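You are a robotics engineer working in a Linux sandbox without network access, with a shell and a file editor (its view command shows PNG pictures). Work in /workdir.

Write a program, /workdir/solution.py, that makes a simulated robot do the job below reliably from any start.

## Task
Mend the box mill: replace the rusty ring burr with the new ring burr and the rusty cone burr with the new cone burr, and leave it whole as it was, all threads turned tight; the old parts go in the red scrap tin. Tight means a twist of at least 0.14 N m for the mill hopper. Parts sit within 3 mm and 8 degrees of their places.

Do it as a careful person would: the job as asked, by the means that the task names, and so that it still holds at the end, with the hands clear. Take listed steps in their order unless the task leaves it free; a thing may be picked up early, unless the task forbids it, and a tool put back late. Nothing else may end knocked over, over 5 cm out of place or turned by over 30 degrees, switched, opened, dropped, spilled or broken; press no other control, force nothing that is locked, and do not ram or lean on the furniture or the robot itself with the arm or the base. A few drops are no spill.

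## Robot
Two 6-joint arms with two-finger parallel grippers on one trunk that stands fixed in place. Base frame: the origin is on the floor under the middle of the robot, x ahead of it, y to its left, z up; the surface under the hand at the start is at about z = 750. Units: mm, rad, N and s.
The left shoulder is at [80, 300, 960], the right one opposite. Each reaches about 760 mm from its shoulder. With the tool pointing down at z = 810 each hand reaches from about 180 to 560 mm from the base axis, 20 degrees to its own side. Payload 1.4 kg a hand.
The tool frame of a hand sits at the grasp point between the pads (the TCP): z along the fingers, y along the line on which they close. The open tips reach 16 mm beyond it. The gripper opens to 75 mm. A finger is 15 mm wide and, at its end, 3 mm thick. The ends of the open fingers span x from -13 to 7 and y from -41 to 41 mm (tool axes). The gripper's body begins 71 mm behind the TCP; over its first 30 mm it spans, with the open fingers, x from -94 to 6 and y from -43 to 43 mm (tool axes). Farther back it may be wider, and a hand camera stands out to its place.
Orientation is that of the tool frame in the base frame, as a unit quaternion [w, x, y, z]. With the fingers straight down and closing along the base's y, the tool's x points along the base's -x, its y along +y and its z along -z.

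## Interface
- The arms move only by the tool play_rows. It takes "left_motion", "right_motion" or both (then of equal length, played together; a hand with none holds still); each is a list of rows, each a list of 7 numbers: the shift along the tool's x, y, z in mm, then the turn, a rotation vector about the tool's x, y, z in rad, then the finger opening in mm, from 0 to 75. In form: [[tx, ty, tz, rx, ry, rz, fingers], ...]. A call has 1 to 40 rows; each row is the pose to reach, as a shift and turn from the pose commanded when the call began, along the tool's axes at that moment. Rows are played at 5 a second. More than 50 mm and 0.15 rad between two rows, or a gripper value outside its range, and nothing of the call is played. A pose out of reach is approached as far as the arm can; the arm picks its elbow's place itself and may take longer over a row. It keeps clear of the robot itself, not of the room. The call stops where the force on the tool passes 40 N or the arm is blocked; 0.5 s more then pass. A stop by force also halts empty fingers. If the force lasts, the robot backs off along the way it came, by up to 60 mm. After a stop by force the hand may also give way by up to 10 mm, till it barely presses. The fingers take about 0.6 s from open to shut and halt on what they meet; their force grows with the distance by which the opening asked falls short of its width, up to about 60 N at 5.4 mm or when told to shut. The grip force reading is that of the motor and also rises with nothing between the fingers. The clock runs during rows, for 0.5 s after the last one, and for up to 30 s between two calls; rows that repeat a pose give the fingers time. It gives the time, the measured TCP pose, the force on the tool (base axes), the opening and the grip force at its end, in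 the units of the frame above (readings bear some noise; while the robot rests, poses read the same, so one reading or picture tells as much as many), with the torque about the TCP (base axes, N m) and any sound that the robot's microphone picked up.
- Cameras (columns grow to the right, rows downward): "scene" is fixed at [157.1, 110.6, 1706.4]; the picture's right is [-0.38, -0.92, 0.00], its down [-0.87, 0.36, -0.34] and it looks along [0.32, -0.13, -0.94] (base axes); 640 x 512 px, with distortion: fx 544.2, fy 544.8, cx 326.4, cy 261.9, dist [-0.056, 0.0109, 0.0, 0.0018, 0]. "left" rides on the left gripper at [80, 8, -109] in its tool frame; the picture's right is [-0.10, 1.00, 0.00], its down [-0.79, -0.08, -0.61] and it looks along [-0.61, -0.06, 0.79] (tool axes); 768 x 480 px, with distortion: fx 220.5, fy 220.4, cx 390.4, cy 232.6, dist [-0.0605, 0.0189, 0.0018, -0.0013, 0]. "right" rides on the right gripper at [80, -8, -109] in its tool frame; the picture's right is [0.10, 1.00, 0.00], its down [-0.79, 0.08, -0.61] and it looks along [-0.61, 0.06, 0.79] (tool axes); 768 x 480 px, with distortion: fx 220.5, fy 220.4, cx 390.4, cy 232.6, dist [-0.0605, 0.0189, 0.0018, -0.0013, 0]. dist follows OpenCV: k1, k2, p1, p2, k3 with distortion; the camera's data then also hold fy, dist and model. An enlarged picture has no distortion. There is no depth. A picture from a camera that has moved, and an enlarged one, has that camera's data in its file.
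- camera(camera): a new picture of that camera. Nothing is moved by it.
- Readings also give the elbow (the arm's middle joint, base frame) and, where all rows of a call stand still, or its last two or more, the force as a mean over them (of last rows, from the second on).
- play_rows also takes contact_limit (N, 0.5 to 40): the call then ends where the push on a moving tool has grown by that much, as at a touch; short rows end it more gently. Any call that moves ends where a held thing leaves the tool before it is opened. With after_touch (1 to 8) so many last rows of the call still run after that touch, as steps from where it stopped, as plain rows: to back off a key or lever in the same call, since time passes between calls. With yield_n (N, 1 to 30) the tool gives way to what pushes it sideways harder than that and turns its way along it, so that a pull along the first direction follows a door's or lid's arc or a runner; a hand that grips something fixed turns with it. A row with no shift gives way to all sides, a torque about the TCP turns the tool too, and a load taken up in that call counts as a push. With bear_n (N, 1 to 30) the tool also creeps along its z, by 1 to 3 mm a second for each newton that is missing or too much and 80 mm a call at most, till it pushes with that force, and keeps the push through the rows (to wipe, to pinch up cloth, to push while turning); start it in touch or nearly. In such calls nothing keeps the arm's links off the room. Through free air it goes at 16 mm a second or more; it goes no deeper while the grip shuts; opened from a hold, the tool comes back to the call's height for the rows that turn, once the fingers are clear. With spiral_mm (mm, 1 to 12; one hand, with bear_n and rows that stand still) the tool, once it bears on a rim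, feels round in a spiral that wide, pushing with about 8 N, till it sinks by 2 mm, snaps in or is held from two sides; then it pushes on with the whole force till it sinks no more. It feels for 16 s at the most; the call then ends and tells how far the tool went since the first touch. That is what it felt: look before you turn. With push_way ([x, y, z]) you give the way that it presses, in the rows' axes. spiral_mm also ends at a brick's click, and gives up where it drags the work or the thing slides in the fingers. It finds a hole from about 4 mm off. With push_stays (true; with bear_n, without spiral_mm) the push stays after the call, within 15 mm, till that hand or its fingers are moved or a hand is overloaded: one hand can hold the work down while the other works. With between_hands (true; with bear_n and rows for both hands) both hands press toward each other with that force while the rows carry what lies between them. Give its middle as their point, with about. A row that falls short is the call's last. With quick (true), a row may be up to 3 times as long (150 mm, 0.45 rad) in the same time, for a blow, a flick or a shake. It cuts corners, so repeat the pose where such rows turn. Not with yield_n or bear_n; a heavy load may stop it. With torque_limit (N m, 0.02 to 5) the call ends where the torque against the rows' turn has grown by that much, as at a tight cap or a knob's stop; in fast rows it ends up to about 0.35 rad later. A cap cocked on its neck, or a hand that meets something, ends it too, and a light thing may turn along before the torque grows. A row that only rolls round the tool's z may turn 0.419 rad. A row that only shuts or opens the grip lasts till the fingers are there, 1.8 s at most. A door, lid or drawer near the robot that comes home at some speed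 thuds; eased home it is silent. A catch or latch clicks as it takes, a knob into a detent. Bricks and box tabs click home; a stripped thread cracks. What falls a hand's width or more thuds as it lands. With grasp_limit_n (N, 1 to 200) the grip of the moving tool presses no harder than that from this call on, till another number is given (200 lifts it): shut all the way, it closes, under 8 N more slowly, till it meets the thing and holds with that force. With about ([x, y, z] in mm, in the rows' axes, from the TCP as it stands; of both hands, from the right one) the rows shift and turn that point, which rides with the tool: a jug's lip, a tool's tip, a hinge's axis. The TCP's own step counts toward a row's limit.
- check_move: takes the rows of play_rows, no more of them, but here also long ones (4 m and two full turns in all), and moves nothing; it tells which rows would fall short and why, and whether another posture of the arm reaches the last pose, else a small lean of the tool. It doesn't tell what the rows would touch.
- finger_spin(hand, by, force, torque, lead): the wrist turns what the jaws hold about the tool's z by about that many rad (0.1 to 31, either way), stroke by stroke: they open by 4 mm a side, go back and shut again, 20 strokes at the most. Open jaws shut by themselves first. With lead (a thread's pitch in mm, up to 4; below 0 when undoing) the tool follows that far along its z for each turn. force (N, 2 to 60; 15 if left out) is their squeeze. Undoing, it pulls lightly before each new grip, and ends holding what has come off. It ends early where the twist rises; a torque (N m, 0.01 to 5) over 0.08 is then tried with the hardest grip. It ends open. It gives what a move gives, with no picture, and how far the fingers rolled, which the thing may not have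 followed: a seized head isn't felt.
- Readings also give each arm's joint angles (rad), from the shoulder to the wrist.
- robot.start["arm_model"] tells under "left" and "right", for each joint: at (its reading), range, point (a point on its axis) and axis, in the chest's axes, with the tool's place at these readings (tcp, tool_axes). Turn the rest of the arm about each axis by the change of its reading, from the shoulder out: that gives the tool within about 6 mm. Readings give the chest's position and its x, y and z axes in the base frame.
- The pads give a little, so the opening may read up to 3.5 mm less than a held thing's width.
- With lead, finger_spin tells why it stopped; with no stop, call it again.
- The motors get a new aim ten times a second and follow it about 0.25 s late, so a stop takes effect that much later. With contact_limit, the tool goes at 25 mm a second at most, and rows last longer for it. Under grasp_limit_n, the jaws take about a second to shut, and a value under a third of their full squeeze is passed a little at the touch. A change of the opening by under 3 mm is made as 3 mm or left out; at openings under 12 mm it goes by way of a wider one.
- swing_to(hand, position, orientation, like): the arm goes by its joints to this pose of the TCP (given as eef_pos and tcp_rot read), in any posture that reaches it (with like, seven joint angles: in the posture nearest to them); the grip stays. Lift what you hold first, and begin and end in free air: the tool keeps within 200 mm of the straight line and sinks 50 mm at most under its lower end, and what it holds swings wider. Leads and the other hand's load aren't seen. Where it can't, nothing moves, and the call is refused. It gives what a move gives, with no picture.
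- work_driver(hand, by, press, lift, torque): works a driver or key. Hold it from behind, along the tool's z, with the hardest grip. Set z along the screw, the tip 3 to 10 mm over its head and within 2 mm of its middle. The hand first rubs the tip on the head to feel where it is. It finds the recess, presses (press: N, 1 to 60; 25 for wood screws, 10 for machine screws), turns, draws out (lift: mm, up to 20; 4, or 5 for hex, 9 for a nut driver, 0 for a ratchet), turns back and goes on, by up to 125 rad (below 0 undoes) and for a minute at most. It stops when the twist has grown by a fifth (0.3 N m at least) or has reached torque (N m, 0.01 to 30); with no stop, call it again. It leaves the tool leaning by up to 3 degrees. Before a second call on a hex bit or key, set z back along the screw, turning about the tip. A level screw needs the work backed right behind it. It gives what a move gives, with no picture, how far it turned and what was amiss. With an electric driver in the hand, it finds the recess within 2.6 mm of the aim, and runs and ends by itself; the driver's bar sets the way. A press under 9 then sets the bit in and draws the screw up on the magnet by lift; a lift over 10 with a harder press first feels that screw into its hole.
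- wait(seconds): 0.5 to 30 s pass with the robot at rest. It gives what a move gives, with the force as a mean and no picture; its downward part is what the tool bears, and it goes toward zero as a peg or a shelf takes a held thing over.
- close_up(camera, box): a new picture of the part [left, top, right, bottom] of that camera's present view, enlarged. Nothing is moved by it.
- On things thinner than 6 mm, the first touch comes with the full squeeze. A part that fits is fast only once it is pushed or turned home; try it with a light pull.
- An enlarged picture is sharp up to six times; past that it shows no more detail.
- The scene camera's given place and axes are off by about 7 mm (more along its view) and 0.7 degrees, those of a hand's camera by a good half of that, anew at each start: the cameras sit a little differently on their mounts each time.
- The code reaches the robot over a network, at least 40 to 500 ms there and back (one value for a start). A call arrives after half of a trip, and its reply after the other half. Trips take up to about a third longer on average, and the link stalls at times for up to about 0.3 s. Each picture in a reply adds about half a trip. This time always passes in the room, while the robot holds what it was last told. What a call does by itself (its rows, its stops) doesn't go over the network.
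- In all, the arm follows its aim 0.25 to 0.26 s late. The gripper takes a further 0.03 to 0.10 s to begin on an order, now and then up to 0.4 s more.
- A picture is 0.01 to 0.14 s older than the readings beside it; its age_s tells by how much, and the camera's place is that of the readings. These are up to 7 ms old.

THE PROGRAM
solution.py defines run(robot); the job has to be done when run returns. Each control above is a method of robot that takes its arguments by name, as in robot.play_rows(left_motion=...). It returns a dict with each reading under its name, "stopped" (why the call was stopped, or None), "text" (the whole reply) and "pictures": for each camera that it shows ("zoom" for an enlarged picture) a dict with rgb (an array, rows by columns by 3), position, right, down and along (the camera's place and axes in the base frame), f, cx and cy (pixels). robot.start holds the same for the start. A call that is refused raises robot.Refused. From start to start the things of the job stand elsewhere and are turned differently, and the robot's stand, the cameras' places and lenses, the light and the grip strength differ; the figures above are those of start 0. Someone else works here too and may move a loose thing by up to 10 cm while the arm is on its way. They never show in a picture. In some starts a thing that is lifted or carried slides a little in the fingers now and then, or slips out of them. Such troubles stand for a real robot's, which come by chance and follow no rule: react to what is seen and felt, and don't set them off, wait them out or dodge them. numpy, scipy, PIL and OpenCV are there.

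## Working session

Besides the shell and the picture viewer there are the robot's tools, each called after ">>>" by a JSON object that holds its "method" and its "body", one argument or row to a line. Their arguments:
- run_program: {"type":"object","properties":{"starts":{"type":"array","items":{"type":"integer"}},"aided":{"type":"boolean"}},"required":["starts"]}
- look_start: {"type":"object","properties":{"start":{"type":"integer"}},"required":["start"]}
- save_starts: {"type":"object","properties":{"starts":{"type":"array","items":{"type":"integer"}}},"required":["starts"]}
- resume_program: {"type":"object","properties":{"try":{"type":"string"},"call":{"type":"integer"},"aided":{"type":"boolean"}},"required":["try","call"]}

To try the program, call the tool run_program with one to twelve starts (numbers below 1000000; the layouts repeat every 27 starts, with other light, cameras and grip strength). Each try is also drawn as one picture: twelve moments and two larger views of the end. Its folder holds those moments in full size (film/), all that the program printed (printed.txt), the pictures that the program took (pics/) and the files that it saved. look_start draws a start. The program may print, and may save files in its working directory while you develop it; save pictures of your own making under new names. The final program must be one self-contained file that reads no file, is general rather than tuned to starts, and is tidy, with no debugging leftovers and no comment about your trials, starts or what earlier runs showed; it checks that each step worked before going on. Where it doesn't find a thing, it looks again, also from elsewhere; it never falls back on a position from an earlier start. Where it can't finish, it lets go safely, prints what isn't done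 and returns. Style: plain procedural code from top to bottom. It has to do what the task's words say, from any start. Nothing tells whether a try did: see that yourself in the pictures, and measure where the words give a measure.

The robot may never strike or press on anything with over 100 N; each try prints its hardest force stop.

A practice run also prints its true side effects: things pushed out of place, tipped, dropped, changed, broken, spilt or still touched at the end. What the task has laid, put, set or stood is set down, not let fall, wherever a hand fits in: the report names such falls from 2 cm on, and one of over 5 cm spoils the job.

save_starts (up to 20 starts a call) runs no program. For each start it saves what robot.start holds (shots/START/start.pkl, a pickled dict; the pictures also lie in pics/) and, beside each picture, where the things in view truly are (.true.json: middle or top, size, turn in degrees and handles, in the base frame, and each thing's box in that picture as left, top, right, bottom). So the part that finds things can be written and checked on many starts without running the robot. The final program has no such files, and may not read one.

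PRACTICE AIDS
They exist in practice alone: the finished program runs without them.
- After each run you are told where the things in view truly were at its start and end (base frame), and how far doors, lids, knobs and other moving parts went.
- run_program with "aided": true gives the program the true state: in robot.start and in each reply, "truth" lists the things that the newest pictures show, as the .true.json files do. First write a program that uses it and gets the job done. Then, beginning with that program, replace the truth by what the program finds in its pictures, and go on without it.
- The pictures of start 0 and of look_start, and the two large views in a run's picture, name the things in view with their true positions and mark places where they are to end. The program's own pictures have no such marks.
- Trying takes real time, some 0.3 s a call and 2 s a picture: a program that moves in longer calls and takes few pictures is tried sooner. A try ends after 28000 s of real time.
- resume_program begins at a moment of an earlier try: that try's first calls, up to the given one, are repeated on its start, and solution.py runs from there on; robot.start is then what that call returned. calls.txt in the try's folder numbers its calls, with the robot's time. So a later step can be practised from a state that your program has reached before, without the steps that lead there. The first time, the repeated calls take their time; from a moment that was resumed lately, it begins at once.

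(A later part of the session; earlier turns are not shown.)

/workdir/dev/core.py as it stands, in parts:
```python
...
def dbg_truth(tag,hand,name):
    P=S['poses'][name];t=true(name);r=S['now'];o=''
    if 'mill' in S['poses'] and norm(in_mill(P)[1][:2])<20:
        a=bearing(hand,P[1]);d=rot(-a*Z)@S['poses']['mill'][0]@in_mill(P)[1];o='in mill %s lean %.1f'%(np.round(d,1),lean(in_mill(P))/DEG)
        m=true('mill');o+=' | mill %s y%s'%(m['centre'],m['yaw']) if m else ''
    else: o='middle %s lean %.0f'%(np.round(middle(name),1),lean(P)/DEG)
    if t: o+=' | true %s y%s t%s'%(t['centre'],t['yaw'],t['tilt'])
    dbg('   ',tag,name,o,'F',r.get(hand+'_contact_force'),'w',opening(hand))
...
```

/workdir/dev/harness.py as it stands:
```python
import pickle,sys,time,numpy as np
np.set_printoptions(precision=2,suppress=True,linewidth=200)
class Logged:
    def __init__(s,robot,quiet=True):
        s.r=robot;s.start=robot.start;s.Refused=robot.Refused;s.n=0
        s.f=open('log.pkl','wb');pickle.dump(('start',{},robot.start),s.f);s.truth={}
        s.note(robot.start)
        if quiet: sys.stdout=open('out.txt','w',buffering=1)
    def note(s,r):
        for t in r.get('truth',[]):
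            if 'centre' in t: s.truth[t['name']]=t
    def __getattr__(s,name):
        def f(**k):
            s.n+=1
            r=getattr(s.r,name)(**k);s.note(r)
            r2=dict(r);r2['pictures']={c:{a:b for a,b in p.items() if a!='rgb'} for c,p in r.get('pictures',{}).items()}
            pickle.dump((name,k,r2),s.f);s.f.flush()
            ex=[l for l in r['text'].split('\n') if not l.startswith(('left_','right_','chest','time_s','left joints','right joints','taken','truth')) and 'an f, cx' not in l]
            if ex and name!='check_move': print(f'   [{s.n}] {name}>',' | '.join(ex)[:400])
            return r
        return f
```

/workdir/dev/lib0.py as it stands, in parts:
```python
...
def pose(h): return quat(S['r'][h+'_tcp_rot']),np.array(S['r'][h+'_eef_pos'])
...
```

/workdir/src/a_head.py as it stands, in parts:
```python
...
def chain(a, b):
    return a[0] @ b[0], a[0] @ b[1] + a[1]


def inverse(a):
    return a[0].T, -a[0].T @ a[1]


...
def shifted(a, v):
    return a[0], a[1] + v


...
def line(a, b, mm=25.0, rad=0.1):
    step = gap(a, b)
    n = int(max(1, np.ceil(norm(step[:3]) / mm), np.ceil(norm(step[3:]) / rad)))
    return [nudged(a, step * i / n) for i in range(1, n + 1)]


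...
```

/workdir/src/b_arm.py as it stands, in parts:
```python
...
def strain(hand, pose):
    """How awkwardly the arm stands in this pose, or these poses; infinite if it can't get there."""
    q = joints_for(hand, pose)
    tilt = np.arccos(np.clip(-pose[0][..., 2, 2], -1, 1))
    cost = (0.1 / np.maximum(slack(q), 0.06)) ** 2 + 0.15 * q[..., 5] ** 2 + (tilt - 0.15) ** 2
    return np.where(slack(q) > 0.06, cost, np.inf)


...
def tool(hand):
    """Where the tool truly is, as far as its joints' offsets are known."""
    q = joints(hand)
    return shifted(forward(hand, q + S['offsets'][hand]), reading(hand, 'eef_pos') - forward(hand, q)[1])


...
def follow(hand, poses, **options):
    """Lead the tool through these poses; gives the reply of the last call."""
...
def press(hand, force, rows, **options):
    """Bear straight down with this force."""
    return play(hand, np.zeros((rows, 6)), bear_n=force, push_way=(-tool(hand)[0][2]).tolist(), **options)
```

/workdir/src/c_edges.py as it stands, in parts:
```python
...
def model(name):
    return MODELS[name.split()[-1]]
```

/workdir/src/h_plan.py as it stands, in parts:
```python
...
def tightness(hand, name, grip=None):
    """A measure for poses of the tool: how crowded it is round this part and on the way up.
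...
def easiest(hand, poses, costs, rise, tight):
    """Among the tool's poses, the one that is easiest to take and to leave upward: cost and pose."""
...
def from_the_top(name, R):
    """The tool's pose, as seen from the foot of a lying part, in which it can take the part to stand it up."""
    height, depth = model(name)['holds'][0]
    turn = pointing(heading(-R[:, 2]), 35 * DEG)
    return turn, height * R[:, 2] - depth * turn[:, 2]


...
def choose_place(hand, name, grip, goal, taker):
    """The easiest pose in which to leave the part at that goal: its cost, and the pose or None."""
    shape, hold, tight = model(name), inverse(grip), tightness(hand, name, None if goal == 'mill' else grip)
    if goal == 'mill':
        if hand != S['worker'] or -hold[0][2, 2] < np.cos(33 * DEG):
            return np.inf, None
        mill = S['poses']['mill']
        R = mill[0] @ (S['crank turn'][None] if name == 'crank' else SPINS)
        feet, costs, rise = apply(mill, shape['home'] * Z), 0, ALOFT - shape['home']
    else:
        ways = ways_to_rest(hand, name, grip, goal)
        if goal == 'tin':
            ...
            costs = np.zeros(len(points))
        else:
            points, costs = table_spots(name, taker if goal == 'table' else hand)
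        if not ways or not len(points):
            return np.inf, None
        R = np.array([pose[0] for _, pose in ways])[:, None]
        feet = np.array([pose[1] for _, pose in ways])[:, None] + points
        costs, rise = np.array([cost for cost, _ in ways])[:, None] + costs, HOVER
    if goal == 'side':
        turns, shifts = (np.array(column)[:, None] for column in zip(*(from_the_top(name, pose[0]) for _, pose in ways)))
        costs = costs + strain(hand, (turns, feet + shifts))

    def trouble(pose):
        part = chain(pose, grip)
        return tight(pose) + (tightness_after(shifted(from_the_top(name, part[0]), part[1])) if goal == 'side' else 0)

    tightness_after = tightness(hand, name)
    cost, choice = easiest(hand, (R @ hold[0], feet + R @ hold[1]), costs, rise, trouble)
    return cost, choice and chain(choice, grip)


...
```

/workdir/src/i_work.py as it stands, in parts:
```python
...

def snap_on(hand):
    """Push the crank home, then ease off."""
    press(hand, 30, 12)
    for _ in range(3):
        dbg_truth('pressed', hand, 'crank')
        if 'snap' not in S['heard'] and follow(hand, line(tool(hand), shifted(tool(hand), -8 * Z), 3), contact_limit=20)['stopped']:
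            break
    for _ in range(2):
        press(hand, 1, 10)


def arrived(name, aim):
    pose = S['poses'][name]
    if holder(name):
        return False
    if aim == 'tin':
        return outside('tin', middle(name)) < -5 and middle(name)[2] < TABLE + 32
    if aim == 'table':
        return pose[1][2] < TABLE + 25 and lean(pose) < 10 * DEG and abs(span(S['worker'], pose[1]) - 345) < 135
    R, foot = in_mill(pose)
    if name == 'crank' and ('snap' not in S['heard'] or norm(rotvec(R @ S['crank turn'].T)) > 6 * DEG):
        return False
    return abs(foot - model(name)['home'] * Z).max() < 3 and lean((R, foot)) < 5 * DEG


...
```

```bash
cd /workdir; python3 - <<'E'
import re
p='src/i_work.py';s=open(p).read()
old=s[s.index('def snap_on'):s.index('def arrived')]
new='''def snap_on(hand):
    """Push the crank home, ever harder until it snaps; then ease off."""
    press(hand, 30, 12)
    for _ in range(5):
        dbg_truth('pressed', hand, 'crank')
        if 'snap' in S['heard']:
            break
        if follow(hand, line(tool(hand), shifted(tool(hand), -8 * Z), 3), contact_limit=20)['stopped']:
            break
    for _ in range(2):
        press(hand, 1, 10)


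'''
s=s.replace(old,new);open(p,'w').write(s)
p='src/h_plan.py';s=open(p).read()
old=s[s.index("    if goal == 'side':\n        turns"):s.index("    cost, choice = easiest(hand, (R @ hold[0]")]
new='''    if goal == 'side':
        turns, shifts = (np.array(column)[:, None] for column in zip(*(from_the_top(name, pose[0]) for _, pose in ways)))
        costs = costs + strain(hand, (turns, feet + shifts))

    def trouble(pose):
        part = chain(pose, grip)
        return tight(pose) + (tight_empty(shifted(from_the_top(name, part[0]), part[1])) if goal == 'side' else 0)

'''
s=s.replace(old,new)
s=s.replace("    shape, hold, tight = model(name), inverse(grip), tightness(hand, name, None if goal == 'mill' else grip)\n",
"    shape, hold, tight_empty = model(name), inverse(grip), tightness(hand, name)\n    tight = tight_empty if goal == 'mill' else tightness(hand, name, grip)\n")
open(p,'w').write(s)
E
cat > dev/sol_dev.py <<'E'
import sys; sys.path.insert(0,'/workdir/dev')
import core
from harness import Logged
def run(robot): core.run(Logged(robot))
E
cp dev/sol_dev.py solution.py; cat dev/core.py; cat dev/show.py; python3 dev/fake.py q 0 4 2>&1 | tail
```

```text
import glob as _g,os as _o,time as _t
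for _f in sorted(_g.glob('/workdir/src/*.py')):
    if not _o.path.basename(_f).startswith('z'): exec(compile(open(_f).read(),_f,'exec'))
np.set_printoptions(precision=2,suppress=True,linewidth=220)
SAVE=[True]
def draw(pic,shape,pose,img=None,col=(0,255,0)):
    im=np.ascontiguousarray(pic['rgb']).copy() if img is None else img
    for u,v in outline(pic,shape,pose)[1]: cv2.circle(im,(int(u*16),int(v*16)),14,col,-1,cv2.LINE_AA,4)
    return im
def _n(): return getattr(S['robot'],'n',0)
def dbg(*a):
    print('[%d]'%_n(),*[np.round(x,2) if isinstance(x,(float,np.floating,np.ndarray)) else x for x in a])
    if a[0]=='=====' and SAVE[0]: keep('s%03d'%_n())
TRUE={'mill':'box mill','tin':'red scrap tin','board':'spares board','crank':'mill crank','hopper':'mill hopper'}
def true(name): return getattr(S['robot'],'truth',{}).get(TRUE.get(name,name+' burr'))
def dbg_fit(tag,name,pic,score,guess,found):
    dbg(' ',tag,name,score,'moved',np.round(gap(guess,found)*[1,1,1,57.3,57.3,57.3],1),'at',np.round(found[1],1))
    if SAVE[0]:
        import pickle
        _o.makedirs('fits',exist_ok=True);f='fits/%03d_%s_%s'%(_n(),tag,name.replace(' ','_'))
        cv2.imwrite(f+'.jpg',draw(pic,model(name)['edges'],found)[...,::-1])
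        pickle.dump(({k:v for k,v in pic.items() if k not in('img','rgb')},guess,found,score,{k:v for k,v in S.items() if k not in('robot','now','views')},dict(getattr(S['robot'],'truth',{}))),open(f+'.pkl','wb'))
def dbg_truth(tag,hand,name):
    P=S['poses'][name];t=true(name);r=S['now'];o=''
    if 'mill' in S['poses'] and norm(in_mill(P)[1][:2])<20:
        a=bearing(hand,P[1]);d=rot(-a*Z)@S['poses']['mill'][0]@in_mill(P)[1];o='in mill %s lean %.1f'%(np.round(d,1),lean(in_mill(P))/DEG)
        m=true('mill');o+=' | mill %s y%s'%(m['centre'],m['yaw']) if m else ''
    else: o='middle %s lean %.0f'%(np.round(middle(name),1),lean(P)/DEG)
    if t: o+=' | true %s y%s t%s'%(t['centre'],t['yaw'],t['tilt'])
    dbg('   ',tag,name,o,'F',r.get(hand+'_contact_force'),'w',opening(hand))
def dbg_plan(name,cost,hand,grip,goal,pose):
    f=lambda T:'%s tilt %.0f q %s'%(np.round(T[1]),np.arccos(min(1,-T[0][2,2]))/DEG,np.round(joints_for(hand,T)[2:],2))
    dbg('PLAN',name,hand,'->',goal,cost,'slant %.0f'%(np.arccos(-grip[0][2,2])/DEG),'| from',f(chain(S['poses'][name],inverse(grip))),'| to',f(chain(pose,inverse(grip))),'lean %.0f'%(lean(pose)/DEG))
def keep(name):
    import pickle
    _o.makedirs('states',exist_ok=True);pickle.dump({k:v for k,v in S.items() if k not in('robot','now','views')}|{'views':{h:{k:(np.zeros(v.shape,np.uint8) if k=='rgb' else v) for k,v in p.items() if k!='img'} for h,p in S['views'].items()}},open('states/'+name+'.pkl','wb'))
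def restore(robot,path):
    import pickle
    S.clear();S.update(pickle.load(open(path,'rb')));S['robot']=robot;S['now']=robot.start
import sys,re,glob
for f in sorted(glob.glob(f'/workdir/runs/{int(sys.argv[1]):03d}_start{sys.argv[2]}/out.txt')):
    print('#####',f.split('/')[-2])
    mode=sys.argv[3] if len(sys.argv)>3 else 'b'
    for l in open(f):
        l=l.rstrip()
        l=re.sub(r'stopped in row (\d+).*?measured one',r'STOP\1',l);l=re.sub(r'\.0(?=[,\] ])','',l);l=re.sub(r' +',' ',l)
        m=re.match(r'\[\d+\] (measure|held|rough|study) ([a-z ]+) ([\d.]+) moved \[(.*?)\]',l)
        if mode=='b':
            if any(w in l for w in('travel',' spot ','offsets','mount ','shut ','turned -3','turned hopper','STOP')) and 'turned -0' not in l: continue
            if m:
                mv=[abs(float(x)) for x in m[4].split()]
                low={'mill':.68,'tin':.8,'board':.7,'crank':.7,'hopper':.6}.get(m[2],.55)
                if float(m[3])>=low and (max(mv[:3])<8 or m[1]!='measure') and (m[1]!='held' or max(mv)<3): continue
                l=l.split(' at ')[0]
            if 'PLAN' in l: l=re.sub(r' q \[.*?\]','',l)
            if re.search(r'\] (down|left) ',l) and 'in mill' not in l and ' t0' in l+' ' or ' down ' in l and ' t1 ' in l: continue
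            l=re.sub(r' \| mill \[.*?\]',' | mill',l) if 'sunk' not in l and 'over' not in l else l
        print(l[:200])
##### 0 calls 296 pics 94 t 519 cpu 30 {'basket': 127} plans 20
##### 4 calls 286 pics 90 t 507 cpu 26 {'basket': 81} plans 20
```

>>> {"method": "run_program", "body": {
  "starts": [31,35,45,49,50,42],
  "aided": true
}}

```text
start 31: the program ran to its end; ended at 978 s after 599 calls; force stops 0; side effects: none; picture: runs/026_start31/film.png
truly, at the start (base frame, mm): box mill middle [416.0, -60.0, 826.0], turned -176.0 degrees; new ring burr middle [218.0, -479.0, 771.0], turned -102.0 degrees; mill hopper middle [416.0, -60.0, 860.0], turned -176.0 degrees; mill crank middle [381.0, -62.0, 906.0], turned -176.0 degrees; rusty ring burr middle [416.0, -60.0, 845.0], turned -176.0 degrees; rusty cone burr middle [416.0, -60.0, 852.0], turned -176.0 degrees; red scrap tin top [303.0, -266.0, 754.0], turned -166.0 degrees; red scrap tin middle [303.0, -266.0, 764.0], turned -166.0 degrees; box mill leaflet middle [537.0, -537.0, 883.0], turned -135.0 degrees; spares board middle [168.0, -451.0, 758.0], turned -135.0 degrees; shallow washing basket middle [742.0, 233.0, 772.0], turned -45.0 degrees; blue gym shorts middle [755.0, 232.0, 785.0], its own corners (two of the hem, then the upper outer ends) [[808.0, 240.0, 755.0], [724.0, 295.0, 755.0], [752.0, 322.0, 774.0], [840.0, 303.0, 756.0]], the middle of its top edge [693.0, 292.0, 807.0], 21% lying open
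truly, at the end (base frame, mm): box mill middle [413.0, -305.0, 827.0], turned 144.0 degrees; new ring burr middle [402.0, -320.0, 831.0], turned -39.0 degrees; new cone burr middle [398.0, -326.0, 833.0], turned -179.0 degrees; mill hopper middle [382.0, -383.0, 775.0], turned -173.0 degrees; mill crank middle [267.0, -106.0, 765.0], turned -110.0 degrees; rusty ring burr middle [271.0, -274.0, 764.0], turned 119.0 degrees; rusty cone burr middle [316.0, -263.0, 771.0], turned 160.0 degrees; red scrap tin top [302.0, -266.0, 754.0], turned -166.0 degrees; box mill leaflet middle [537.0, -537.0, 883.0], turned -135.0 degrees; spares board middle [168.0, -451.0, 758.0], turned -135.0 degrees; red scrap tin middle [302.0, -266.0, 764.0], turned -166.0 degrees

start 35: the program ran to its end; ended at 403 s after 207 calls; force stops 0; side effects: none; picture: runs/026_start35/film.png
truly, at the start (base frame, mm): box mill middle [479.0, -53.0, 826.0], turned -128.0 degrees; new ring burr middle [385.0, -405.0, 770.0], turned -141.0 degrees; new cone burr middle [284.0, -429.0, 783.0], turned -98.0 degrees; mill hopper middle [479.0, -53.0, 860.0], turned -128.0 degrees; mill crank middle [458.0, -80.0, 906.0], turned -128.0 degrees; rusty ring burr middle [479.0, -53.0, 845.0], turned -128.0 degrees; rusty cone burr middle [479.0, -53.0, 852.0], turned -128.0 degrees; red scrap tin top [542.0, -258.0, 754.0], turned 6.0 degrees; spares board middle [310.0, -380.0, 758.0], turned -135.0 degrees; red scrap tin middle [542.0, -258.0, 764.0], turned 6.0 degrees; box mill leaflet middle [679.0, -466.0, 883.0], turned -135.0 degrees
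truly, at the end (base frame, mm): box mill middle [479.0, -53.0, 826.0], turned -128.0 degrees; new ring burr middle [320.0, -16.0, 760.0], turned -35.0 degrees; new cone burr middle [284.0, -429.0, 783.0], turned -98.0 degrees; mill hopper middle [474.0, -56.0, 878.0], turned -103.0 degrees; mill crank middle [377.0, -222.0, 765.0], turned -110.0 degrees; rusty ring burr middle [481.0, -54.0, 845.0], turned -128.0 degrees; red scrap tin top [542.0, -258.0, 754.0], turned 6.0 degrees; spares board middle [310.0, -380.0, 758.0], turned -135.0 degrees; red scrap tin middle [542.0, -258.0, 764.0], turned 6.0 degrees; box mill leaflet middle [679.0, -466.0, 883.0], turned -135.0 degrees
truly, parts that move: green mailer right front ear turns from 90 (shut) to 0 (open) degrees: -0 at the start, -0 to -0 on the way, -0 at the end; green mailer front wall turns from 90 (shut) to 0 (open) degrees: 0 at the start, 0 to 0 on the way, 0 at the end

start 45: the program ran to its end; ended at 620 s after 391 calls; force stops 0; side effects: none; picture: runs/026_start45/film.png
truly, at the start (base frame, mm): box mill middle [403.0, 236.0, 826.0], turned -117.0 degrees; new ring burr middle [508.0, -148.0, 776.0], turned 130.0 degrees; new cone burr middle [417.0, -107.0, 759.0], turned -112.0 degrees; mill hopper middle [403.0, 236.0, 860.0], turned -117.0 degrees; mill crank middle [388.0, 205.0, 906.0], turned -117.0 degrees; rusty ring burr middle [403.0, 236.0, 845.0], turned -117.0 degrees; rusty cone burr middle [403.0, 236.0, 852.0], turned -117.0 degrees; red scrap tin top [468.0, 44.0, 754.0], turned -180.0 degrees; spares board middle [488.0, -150.0, 758.0], turned -90.0 degrees; red scrap tin middle [468.0, 44.0, 764.0], turned -180.0 degrees
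truly, at the end (base frame, mm): box mill middle [403.0, 236.0, 826.0], turned -117.0 degrees; new ring burr middle [403.0, 237.0, 845.0], turned -119.0 degrees; new cone burr middle [404.0, 236.0, 852.0], turned -70.0 degrees; mill hopper middle [403.0, 236.0, 860.0], turned -90.0 degrees; mill crank middle [388.0, 206.0, 906.0], turned -117.0 degrees; rusty ring burr middle [503.0, 45.0, 764.0], turned -120.0 degrees; rusty cone burr middle [459.0, 42.0, 771.0], turned -141.0 degrees; red scrap tin top [468.0, 44.0, 754.0], turned -180.0 degrees; blue gym shorts middle [420.0, 748.0, 785.0], its own corners (two of the hem, then the upper outer ends) [[451.0, 791.0, 755.0], [353.0, 771.0, 755.0], [354.0, 809.0, 774.0], [430.0, 858.0, 756.0]], the middle of its top edge [334.0, 746.0, 807.0], 21% lying open; shallow washing basket middle [410.0, 740.0, 772.0], turned 0.0 degrees; spares board middle [488.0, -150.0, 758.0], turned -90.0 degrees

start 49: the program ran to its end; ended at 673 s after 394 calls; force stops 0; side effects: none; picture: runs/026_start49/film.png
truly, at the start (base frame, mm): box mill middle [495.0, 255.0, 826.0], turned -114.0 degrees; new ring burr middle [440.0, -342.0, 770.0], turned 180.0 degrees; new cone burr middle [453.0, -266.0, 783.0], turned 92.0 degrees; mill hopper middle [495.0, 255.0, 860.0], turned -114.0 degrees; mill crank middle [481.0, 223.0, 906.0], turned -114.0 degrees; rusty cone burr middle [495.0, 255.0, 852.0], turned -114.0 degrees; red scrap tin top [402.0, 8.0, 754.0], turned -126.0 degrees; spares board middle [438.0, -250.0, 758.0], turned -90.0 degrees; red scrap tin middle [402.0, 8.0, 764.0], turned -126.0 degrees; blue gym shorts middle [370.0, 648.0, 785.0], its own corners (two of the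 hem, then the upper outer ends) [[401.0, 691.0, 755.0], [303.0, 671.0, 755.0], [304.0, 709.0, 774.0], [380.0, 758.0, 756.0]], the middle of its top edge [284.0, 646.0, 807.0], 21% lying open; shallow washing basket middle [360.0, 640.0, 772.0], turned 0.0 degrees
truly, at the end (base frame, mm): box mill middle [495.0, 256.0, 826.0], turned -115.0 degrees; new ring burr middle [495.0, 256.0, 845.0], turned 0.0 degrees; new cone burr middle [495.0, 256.0, 852.0], turned -132.0 degrees; mill hopper middle [495.0, 256.0, 860.0], turned -73.0 degrees; mill crank middle [480.0, 225.0, 906.0], turned -116.0 degrees; rusty ring burr middle [398.0, 40.0, 764.0], turned -140.0 degrees; rusty cone burr middle [405.0, 6.0, 771.0], turned -147.0 degrees; red scrap tin top [402.0, 8.0, 754.0], turned -126.0 degrees; blue gym shorts middle [370.0, 648.0, 785.0], its own corners (two of the hem, then the upper outer ends) [[401.0, 691.0, 755.0], [303.0, 671.0, 755.0], [304.0, 709.0, 774.0], [380.0, 758.0, 756.0]], the middle of its top edge [284.0, 646.0, 807.0], 21% lying open; shallow washing basket middle [360.0, 640.0, 772.0], turned 0.0 degrees; spares board middle [438.0, -250.0, 758.0], turned -90.0 degrees

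start 50: the program ran to its end; ended at 1090 s after 588 calls; force stops 3, the hardest at 42 N; side effects: bm hopper is still touched; picture: runs/026_start50/film.png
truly, at the start (base frame, mm): box mill middle [460.0, 259.0, 826.0], turned -55.0 degrees; new ring burr middle [509.0, -120.0, 776.0], turned -57.0 degrees; new cone burr middle [600.0, -211.0, 759.0], turned 161.0 degrees; mill hopper middle [460.0, 259.0, 860.0], turned -55.0 degrees; mill crank middle [480.0, 231.0, 906.0], turned -55.0 degrees; rusty ring burr middle [460.0, 259.0, 845.0], turned -55.0 degrees; rusty cone burr middle [460.0, 259.0, 852.0], turned -55.0 degrees; red scrap tin top [621.0, 61.0, 754.0], turned 180.0 degrees; spares board middle [538.0, -100.0, 758.0], turned -90.0 degrees; shallow washing basket middle [460.0, 790.0, 772.0], turned 0.0 degrees; blue gym shorts middle [470.0, 798.0, 785.0], its own corners (two of the hem, then the upper outer ends) [[501.0, 841.0, 755.0], [403.0, 821.0, 755.0], [404.0, 859.0, 774.0], [480.0, 908.0, 756.0]], the middle of its top edge [384.0, 796.0, 807.0], 21% lying open; red scrap tin middle [621.0, 61.0, 764.0], turned 180.0 degrees
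truly, at the end (base frame, mm): box mill middle [339.0, 89.0, 826.0], turned 36.0 degrees; new ring burr middle [339.0, 87.0, 845.0], turned 154.0 degrees; new cone burr middle [339.0, 88.0, 852.0], turned 170.0 degrees; mill hopper middle [290.0, 423.0, 1027.0], turned 154.0 degrees; mill crank middle [381.0, 354.0, 765.0], turned -10.0 degrees; rusty ring burr middle [649.0, 60.0, 764.0], turned -50.0 degrees; rusty cone burr middle [598.0, 57.0, 771.0], turned -60.0 degrees; red scrap tin top [621.0, 61.0, 754.0], turned 180.0 degrees

start 42: the program ran to its end; ended at 184 s after 92 calls; force stops 0; side effects: none; picture: runs/026_start42/film.png
truly, at the start (base frame, mm): box mill middle [444.0, 193.0, 826.0], turned -92.0 degrees; new ring burr middle [497.0, -218.0, 771.0], turned -112.0 degrees; new cone burr middle [502.0, -45.0, 759.0], turned 19.0 degrees; mill hopper middle [444.0, 193.0, 860.0], turned -92.0 degrees; mill crank middle [442.0, 159.0, 906.0], turned -92.0 degrees; rusty ring burr middle [444.0, 193.0, 845.0], turned -92.0 degrees; rusty cone burr middle [444.0, 193.0, 852.0], turned -92.0 degrees; red scrap tin top [613.0, 92.0, 754.0], turned 50.0 degrees; spares board middle [538.0, -150.0, 758.0], turned -90.0 degrees; red scrap tin middle [613.0, 92.0, 764.0], turned 50.0 degrees
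truly, at the end (base frame, mm): box mill middle [444.0, 193.0, 826.0], turned -92.0 degrees; new ring burr middle [440.0, -275.0, 760.0], turned 30.0 degrees; new cone burr middle [502.0, -45.0, 759.0], turned 19.0 degrees; mill hopper middle [444.0, 193.0, 860.0], turned -92.0 degrees; mill crank middle [442.0, 159.0, 906.0], turned -92.0 degrees; rusty ring burr middle [444.0, 193.0, 845.0], turned -92.0 degrees; rusty cone burr middle [444.0, 193.0, 852.0], turned -92.0 degrees; red scrap tin top [613.0, 92.0, 754.0], turned 50.0 degrees; blue gym shorts middle [470.0, 748.0, 785.0], its own corners (two of the hem, then the upper outer ends) [[501.0, 791.0, 755.0], [403.0, 771.0, 755.0], [404.0, 809.0, 774.0], [480.0, 858.0, 756.0]], the middle of its top edge [384.0, 746.0, 807.0], 21% lying open; shallow washing basket middle [460.0, 740.0, 772.0], turned 0.0 degrees; spares board middle [538.0, -150.0, 758.0], turned -90.0 degrees
```

```bash
cd /workdir; python3 dev/show.py 26 42 | cut -c1-230; python3 dev/show.py 26 35 | cut -c1-230
```

```text
##### 026_start42
[0] ===== find the things 0.0
[4] rough tin 0.44 moved [ 1.4 -0.1 -2.9 -4. 1.3 3.2]
[5] rough tin 0.57 moved [-39.6 26.6 -15.9 -0.9 2.2 14.3]
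[10] rough board 0.53 moved [-20.6 -8.2 11.7 0.1 -0.4 -0.3]
[30] rough board 0.38 moved [ 7. 29.9 24. 0.5 -1.2 -5.6]
Trouble: the views of the board do not agree
[44] rough tin 0.46 moved [ 0.7 41.6 17.6 0.9 -1. 0.5]
Trouble: the tin is not where it was
[49] ===== find the crank 91.8
[52] ===== set the new ring burr ready 94.8
[61] candidates new ring [ 1.4 498.98 -226.99 770.75 39.17] [ 0.77 496.55 -228.64 761.33 5.2 ] [ 0.71 497.35 -228.36 774.1 173.33] [ 0.7 493.48 -233.61 774.09 4.61]
[63] PLAN new ring right -> table 1.5 slant 10 | from [ 490. -234. 787.] tilt 30 | to [300. 22. 777.] tilt 10 lean 0
[71] PLAN new ring right -> table 0.99 slant 9 | from [ 489. -237. 824.] tilt 32 | to [299. 21. 777.] tilt 9 lean 0
Trouble: the new ring slipped from the fingers
[82] candidates new ring [ 1.33 441.67 -282.6 761.77 177.99] [ 0.83 442.03 -282.72 759.04 6.92] [ 0.77 565.04 -110.31 770.2 45.49] [ 0.75 565.64 -124.41 769.6 46.04]
[84] measure new ring 0.48 moved [-3.3 -1.6 -0.5 1.5 -0.6 0.1]
[86] measure new ring 0.46 moved [ -3.7 -2.7 21.6 174.4 -0.3 -1.6]
Trouble: no hand can move the new ring
Trouble: no hand can move the new ring
Trouble: no hand can move the new ring
Trouble: no hand can move the new ring
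Trouble: no hand can move the new ring
Not done: set the new ring burr ready; set the new cone burr ready; take the crank off; take the hopper off; put the rusty cone burr in the tin; put the rusty ring burr in the tin; fit the new ring bu
##### 026_start35
[0] ===== find the things 0.0
[4] rough board 0.66 moved [-15.3 -7.8 10. 1.7 -0.3 1.2]
[21] rough board 0.6 moved [ 5.2 10. 22.9 -0.2 -1.1 -1.2]
Trouble: the views of the board do not agree
[26] rough board 0.65 moved [14.7 4.6 -9.5 3.3 -0.9 1.9]
[36] ===== find the crank 67.1
[39] ===== set the new ring burr ready 70.4
[48] candidates new ring [ 1.18 368.46 -405.88 769.97 90.36] [ 0.89 369.78 -406.62 770.23 89.45] [ 0.64 372.21 -406.15 774.6 173.93] [ 0.61 371.11 -405.67 766.7 94.13]
[51] measure new ring 0.55 moved [ -14.3 18.2 0.7 -0.9 1.3 -175.3]
[52] measure new ring 0.1 moved [ 2.1 1. -3.7 -0.4 1.2 -0.1]
[52] PLAN new ring right -> side 2.71 slant 90 | from [ 372. -410. 781.] tilt 0 | to [ 341. -187. 781.] tilt 0 lean 90
[54] measure new ring 0.53 moved [-0.5 -1.2 -0.4 0. 0. -0.2]
[59] held new ring 0.5 moved [-1. 0. -0.4 0.2 0.2 -0.4]
[59] PLAN new ring right -> side 2.4 slant 90 | from [ 371. -412. 820.] tilt 1 | to [ 321. -167. 781.] tilt 0 lean 90
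[61] held new ring 0.49 moved [-0. 0. -0. 0. 0. 0.1]
[64] down new ring middle [ 318.9 -160.4 770.3] lean 90 | true [338, -161, 770] y-170 t89 F [-1.6, -0.4, 2.1] w 39.5
[67] measure new ring 0.49 moved [-1.1 -1.4 -0.4 0.5 0.1 -0.3]
[67] left new ring middle [ 318.8 -161.4 770.6] lean 91 | true [337, -161, 770] y-170 t90 F [-4.3, -2, -0.8] w 61.6
[67] PLAN new ring right -> table 2.56 slant 60 | from [ 321. -174. 779.] tilt 31 | to [298. -26. 777.] tilt 50 lean 10
[74] PLAN new ring right -> table 1.69 slant 60 | from [ 320. -173. 818.] tilt 30 | to [298. -25. 777.] tilt 50 lean 10
[79] down new ring middle [302.1 -16.7 764.8] lean 9 | true [320, -16, 763] y-35 t9 F [-0.5, -1.3, 2.9] w 39.5
[82] ===== set the new cone burr ready 149.4
[92] candidates new cone [ 1.22 266.67 -429.33 785.44 1.39] [ 0.89 350.06 -363.56 757. 98.95] [ 0.72 271.87 -446.74 764.86 3.98] [ 0.69 253.27 -416.21 760.38 104.13]
[94] ===== take the crank off 179.4
[94] PLAN crank right -> table 2.19 slant 15 | from [464. -53. 914.] tilt 15 | to [ 364. -192. 771.] tilt 15 lean 0
 [102] play_rows> heard: pop
[105] PLAN crank right -> table 1.63 slant 14 | from [464. -52. 939.] tilt 15 | to [ 369. -192. 771.] tilt 14 lean 0
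[112] ===== take the hopper off 206.3
[112] stroke 90 10
[161] PLAN hopper right -> table 1.66 slant 20 | from [462. -53. 878.] tilt 20 | to [ 417. -440. 788.] tilt 20 lean 0
[167] pulled 10.5 hopper in mill [-1.1 0.2 99.5] lean 0.5 | mill y-128 | true [478, -54, 874] y-88 t1 F [-4.6, -1.9, -4.7] w 57.0
Trouble: the hopper slipped from the fingers
[171] rough mill 0.63 moved [-0.4 -0.9 0.9 0. 0.2 -0. ]
[177] candidates hopper [ 0.64 436.96 -68.27 778.41 92.49] [ 0.62 484.05 103.44 780.76 90.93] [ 0.56 493.83 -64.38 859.04 93.63] [ 0.55 577.11 5.28 779.4 90.58]
[179] measure hopper 0.2 moved [-12.2 7. 3.1 0.6 -0.6 1.5]
[181] measure hopper 0.07 moved [ 3.9 10.5 -2.3 -1.1 -1.4 0.8]
[183] measure hopper 0.12 moved [-6.5 -3.2 -3.2 -1.1 -1.1 -2.3]
[189] candidates hopper [ 0.72 488.64 -72.89 779.11 91.85] [ 0.71 530.33 -217.35 783.12 93.66] [ 0.63 437.6 -67.38 779.61 92.99] [ 0.62 448.33 -78. 780.05 95.75]
[191] measure hopper 0 moved [-12. -12. -3. 0. 0. 0.]
[193] measure hopper 0.25 moved [ -2.5 -13. -1. 1.9 0.1 -3.9]
[195] measure hopper 0.13 moved [-8.6 8.9 -3.3 0.1 -0.2 0.6]
[201] candidates hopper [ 0.81 154.48 -79.63 778.11 90.01] [ 0.71 420.29 -65.6 778.95 90.66] [ 0.55 358.19 -69.85 858.41 93.08] [ 0.54 359.89 75.1 779.7 92.15]
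[203] measure hopper 0.4 moved [-5.8 5.7 -3.1 2. -2. -1.5]
[205] measure hopper 0.84 moved [ 6.4 12.4 -0.1 -0.9 -1.1 0.5]
Trouble: no hand can move the hopper
Trouble: no hand can move the hopper
Trouble: no hand can move the hopper
Trouble: no hand can move the hopper
Trouble: no hand can move the hopper
Not done: take the hopper off; put the rusty cone burr in the tin; put the rusty ring burr in the tin; fit the new ring burr; fit the new cone burr; screw the hopper on tight; push the crank on
```

```bash
cd /workdir; python3 dev/show.py 26 31 | grep -v '\] over' | cut -c1-200 | sed -n '1,400p'
```

```text
##### 026_start31
[0] ===== find the things 0.0
[3] rough mill 0.44 moved [-5.7 -2.5 4.8 0.4 0.5 -0.9]
[4] rough board 0.59 moved [ 5.3 2.9 -2.5 -1. -1.1 -0.1]
[23] ===== find the crank 50.4
[26] ===== set the new ring burr ready 54.1
[36] candidates new ring [ 1.12 206.83 -477.46 772.29 41. ] [ 1.12 150.29 -380.06 771.23 91.26] [ 1.04 152.56 -378.36 787.85 90.82] [ 0.82 154.46 -378.19 787.62 89.54]
[38] PLAN new ring right -> table 2.08 slant 35 | from [ 212. -482. 788.] tilt 6 | to [259. 17. 780.] tilt 25 lean 10
[46] PLAN new ring right -> table 1.37 slant 35 | from [ 213. -481. 827.] tilt 6 | to [259. 17. 780.] tilt 25 lean 10
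[51] down new ring middle [260.2 20.9 764. ] lean 10 | true [269, 16, 763] y28 t10 F [0.7, 0, 0.2] w 40.0
[54] ===== set the new cone burr ready 118.0
[65] candidates new cone [ 1.15 107.93 -485.09 782.62 1.86] [ 1.04 203.79 -422.42 759.42 97.51] [ 1.04 169.29 -389.12 759.01 99.49] [ 0.96 217.08 -476.02 771.01 107.43]
[67] PLAN new cone right -> table 2.95 slant 15 | from [ 105. -489. 811.] tilt 13 | to [260. -96. 791.] tilt 15 lean 0
[74] PLAN new cone right -> table 1.47 slant 15 | from [ 104. -511. 851.] tilt 14 | to [ 361. -376. 791.] tilt 15 lean 0
[82] ===== take the crank off 179.9
[82] PLAN crank right -> table 2.39 slant 10 | from [408. -57. 913.] tilt 10 | to [270. -74. 771.] tilt 10 lean 0
 [90] play_rows> heard: pop
[91] PLAN crank right -> table 1.58 slant 9 | from [408. -57. 935.] tilt 10 | to [270. -73. 773.] tilt 9 lean 0
[99] ===== take the hopper off 206.7
[99] stroke 100 10
[138] PLAN hopper right -> table 1.91 slant 20 | from [407. -58. 877.] tilt 20 | to [ 437. -199. 788.] tilt 20 lean 0
[144] pulled 8.8 hopper in mill [-1. 0.8 97.8] lean 0.4 | mill y-175 | true [415, -61, 872] y-140 t1 F [1.6, 0.5, -1.8] w 56.3
[147] PLAN hopper right -> table 1.38 slant 20 | from [408. -59. 955.] tilt 20 | to [ 438. -200. 787.] tilt 20 lean 0
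[154] ===== put the rusty cone burr in the tin 314.2
[154] PLAN rusty cone right -> tin 2.17 slant 10 | from [409. -58. 876.] tilt 10 | to [ 306. -262. 795.] tilt 10 lean 0
[162] PLAN rusty cone right -> tin 0.68 slant 10 | from [407. -56. 953.] tilt 9 | to [ 307. -262. 795.] tilt 10 lean 0
[170] ===== put the rusty ring burr in the tin 341.8
[170] PLAN rusty ring right -> tin 2.7 slant 10 | from [408. -57. 862.] tilt 10 | to [ 264. -262. 783.] tilt 0 lean 10
[180] PLAN rusty ring right -> tin 2.18 slant 10 | from [410. -56. 943.] tilt 10 | to [ 268. -273. 785.] tilt 0 lean 10
[185] down rusty ring middle [ 264.7 -272.9 765.9] lean 10 | true [273, -275, 768] y119 t11 F [-1.3, 1.3, 3.4] w 39.4
[188] ===== fit the new ring burr 372.9
[188] PLAN new ring right -> mill 1.42 slant 15 | from [261. 19. 778.] tilt 16 | to [408. -58. 861.] tilt 15 lean 0
[195] PLAN new ring right -> mill 1.01 slant 15 | from [260. 17. 816.] tilt 16 | to [408. -58. 860.] tilt 15 lean 0
[202] held new ring 0.52 moved [-0.1 -0.1 0.1 -0.1 0.1 0. ]
[208] circled new ring in mill [ 0.5 -1.2 91.8] lean 0.4 | mill y-175 | true [417, -61, 853] y-6 t1 F [0.9, 1.2, 2.4] w 40.3
[220] circled new ring in mill [ 0.5 -0.1 91.9] lean 0.5 | mill y-175 | true [417, -61, 853] y-7 t0 F [1.3, 1.1, 4.3] w 40.3
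[232] circled new ring in mill [-0.2 -1.3 92.4] lean 0.2 | mill y-175 | true [417, -61, 853] y-6 t1 F [1, 1.5, -0.9] w 40.3
[237] held new ring 0.54 moved [-0. -0. 0. -0.1 -0. 0. ]
[243] circled new ring in mill [ 1.4 -0.2 92.2] lean 0.6 | mill y-175 | true [416, -61, 853] y-7 t1 F [-2.7, -2, 2.4] w 40.3
Trouble: the new ring does not go in
[245] PLAN new ring right -> mill 1 slant 15 | from [409. -59. 954.] tilt 15 | to [407. -59. 859.] tilt 15 lean 0
[257] circled new ring in mill [-0.1 -0.3 84.7] lean 0.4 | mill y-175 | true [417, -61, 845] y-6 t1 F [0.7, 1, -1.1] w 40.3
[261] left new ring in mill [ 0.2 -0.8 85.3] lean 0.2 | mill y-175 | true [417, -61, 845] y-6 t0 F [-2.6, -0.8, -1.4] w 62.1
[261] ===== fit the new cone burr 477.6
[261] PLAN new cone right -> mill 1.96 slant 10 | from [ 359. -380. 791.] tilt 9 | to [409. -58. 874.] tilt 10 lean 0
[269] PLAN new cone right -> mill 1.45 slant 9 | from [ 356. -378. 827.] tilt 9 | to [408. -57. 876.] tilt 9 lean 0
[282] sunk new cone in mill [-0.4 -0.3 86.5] lean 0.3 | mill [416, -60, 826] y-175 | true [416, -60, 854] y-103 t1 F [3.9, 3.9, -0.3] w 14.2
[286] left new cone in mill [-1. 0.3 85.6] lean 1 | mill y-175 | true [416, -60, 852] y-103 t0 F [3.5, 2.9, 0.7] w 36.2
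[286] ===== screw the hopper on tight 511.4
[286] PLAN hopper right -> mill 0.83 slant 15 | from [ 437. -200. 786.] tilt 15 | to [408. -58. 877.] tilt 15 lean 0
[288] measure hopper 0.1 moved [25.2 -7.1 -2.7 2.4 -1.2 0. ]
Trouble: the hopper is not where it was
[296] candidates hopper [ 1.4 532.46 -219.59 772.8 179.48] [ 1.39 532.51 -219.56 772.64 0.37] [ 0.8 382.17 -78.75 775.61 91. ] [ 0.69 395.16 -246.06 779.46 93.13]
[298] PLAN hopper right -> side 3.18 slant 140 | from [ 529. -228. 777.] tilt 40 | to [ 342. -458. 790.] tilt 40 lean 100
[306] PLAN hopper right -> side 2.45 slant 141 | from [ 530. -226. 815.] tilt 38 | to [ 382. -398. 795.] tilt 33 lean 108
[310] down hopper middle [ 379.8 -400.1 784.6] lean 108 | true [388, -402, 785] y154 t71 F [-2.2, -0.4, 0.6] w 56.8
[313] measure hopper 0.77 moved [ 1.7 8.8 -0.9 -0.6 0.5 0.2]
[313] left hopper middle [ 381.7 -391.3 778.7] lean 89 | true [390, -393, 779] y140 t90 F [-5.4, -0.8, -1.3] w 74.8
[313] PLAN hopper right -> table 2.22 slant 50 | from [ 375. -399. 786.] tilt 39 | to [ 344. -476. 791.] tilt 40 lean 10
[322] PLAN hopper right -> table 1.49 slant 50 | from [ 374. -400. 823.] tilt 39 | to [ 343. -476. 791.] tilt 40 lean 10
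[326] down hopper middle [ 339.4 -481. 781.6] lean 9 | true [347, -483, 780] y113 t169 F [-1.9, 0.2, 1.8] w 57.1
[329] left hopper middle [ 343.8 -480.1 778.3] lean 1 | true [352, -482, 775] y108 t180 F [4.6, 0.1, -3] w 75.1
[329] PLAN hopper right -> mill 0.7 slant 15 | from [ 342. -478. 792.] tilt 15 | to [408. -58. 877.] tilt 15 lean 0
[336] PLAN hopper right -> mill 0.59 slant 15 | from [ 342. -478. 828.] tilt 15 | to [408. -58. 878.] tilt 15 lean 0
[349] circled hopper in mill [ 0.7 0.3 117.2] lean 0.4 | mill y-175 | true [417, -59, 894] y-177 t180 F [-2.2, -0.6, 9.6] w 57.4
[361] circled hopper in mill [ 0.6 0.7 117.2] lean 0.3 | mill y-175 | true [417, -59, 894] y-177 t180 F [-1.3, -0.4, 8.8] w 57.1
[373] circled hopper in mill [ 0.4 0.6 117.3] lean 0.2 | mill y-175 | true [417, -59, 894] y-177 t180 F [0, 0.8, 9.3] w 57.1
[385] circled hopper in mill [ -0. 0.5 117.5] lean 0.5 | mill y-175 | true [416, -60, 894] y-177 t179 F [-1.5, -0.4, 10.7] w 57.1
Trouble: the hopper does not go in
[388] PLAN hopper right -> mill 0.59 slant 15 | from [409. -56. 956.] tilt 15 | to [408. -57. 877.] tilt 15 lean 0
[400] circled hopper in mill [ 0.4 -0.2 117.1] lean 0.5 | mill y-175 | true [417, -59, 894] y-177 t180 F [-2.4, 0.1, 6.2] w 57.1
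[412] circled hopper in mill [ -0.1 0.2 117.1] lean 0.3 | mill y-175 | true [417, -60, 894] y-177 t179 F [-1.6, -0.3, 9.1] w 57.1
[424] circled hopper in mill [ 0.8 0.9 117.1] lean 0.3 | mill y-175 | true [417, -59, 894] y-177 t180 F [-0.8, -1, 9.7] w 57.1
[436] circled hopper in mill [ 0.2 1.2 116.9] lean 0.4 | mill y-175 | true [417, -59, 894] y-177 t180 F [-1.8, -1.1, 7] w 57.1
Trouble: the hopper does not go in
[439] PLAN hopper right -> mill 0.59 slant 15 | from [410. -57. 957.] tilt 16 | to [409. -58. 877.] tilt 16 lean 0
[452] circled hopper in mill [ 0.4 0.9 116.8] lean 0.2 | mill y-175 | true [416, -59, 894] y-177 t180 F [-0.5, -0.1, 9.2] w 57.1
[464] circled hopper in mill [ 0.5 0.2 116.8] lean 0.1 | mill y-175 | true [417, -59, 894] y-177 t180 F [-5.3, -3.1, 6.2] w 57.1
[476] circled hopper in mill [ 0.9 0.5 117.4] lean 0.5 | mill y-175 | true [417, -60, 894] y-177 t180 F [-0.9, -0.3, 11.1] w 57.1
[488] circled hopper in mill [ -0.2 0.7 117.1] lean 0.3 | mill y-175 | true [417, -60, 894] y-177 t179 F [-2.9, -2.6, 9.4] w 57.1
Trouble: the hopper does not go in
[491] PLAN hopper right -> mill 0.59 slant 16 | from [409. -57. 955.] tilt 16 | to [409. -58. 877.] tilt 16 lean 0
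[502] circled hopper in mill [ 0.4 1.5 117.1] lean 0.9 | mill y-175 | true [417, -59, 894] y-177 t179 F [-3.3, -1.9, 8.1] w 57.1
[514] circled hopper in mill [ 0.5 0.8 117.1] lean 0.4 | mill y-175 | true [417, -60, 894] y-177 t180 F [-1.2, -0.5, 9.6] w 57.1
[526] circled hopper in mill [ 0.6 -1.4 117.1] lean 0.2 | mill y-175 | true [417, -60, 894] y-177 t180 F [2.4, 2.1, 9.8] w 57.1
[538] circled hopper in mill [ 0.1 -0.2 117.6] lean 0.5 | mill y-175 | true [416, -59, 894] y-177 t179 F [-1.4, -1.5, 6.8] w 57.1
Trouble: the hopper does not go in
[541] PLAN hopper right -> mill 0.59 slant 16 | from [409. -57. 958.] tilt 16 | to [408. -57. 877.] tilt 16 lean 0
[552] circled hopper in mill [ 1. 0.5 117.1] lean 0.2 | mill y-175 | true [417, -59, 894] y-177 t180 F [-1.2, -0.3, 8.3] w 57.1
[564] circled hopper in mill [ -0. 0.6 117.2] lean 0.2 | mill y-175 | true [417, -60, 894] y-177 t180 F [-0.6, -0.1, 9.6] w 57.1
[576] circled hopper in mill [ 0.7 0.4 117.3] lean 0.2 | mill y-175 | true [418, -59, 894] y-177 t180 F [-2.8, -2.1, 9.6] w 57.1
[588] circled hopper in mill [ 0.9 0.5 117.3] lean 0.2 | mill y-175 | true [418, -59, 894] y-177 t180 F [-0.5, 0.3, 9.6] w 57.1
Trouble: the hopper does not go in
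Not done: screw the hopper on tight; push the crank on
[588] PLAN hopper right -> table 1.61 slant 16 | from [409. -57. 905.] tilt 16 | to [ 338. -402. 789.] tilt 16 lean 0
[590] held hopper 0.3 moved [ 9.7 7.7 -8.8 15.2 -18.5 -0.3]
[594] down hopper middle [ 339.7 -401.2 782.2] lean 0 | true [352, -399, 788] y-166 t129 F [-1.6, 0.1, 12] w 56.0
[597] measure hopper 0.08 moved [-5.3 -4.3 -4. -1.9 2.7 0. ]
Trouble: the hopper is not where it was
```

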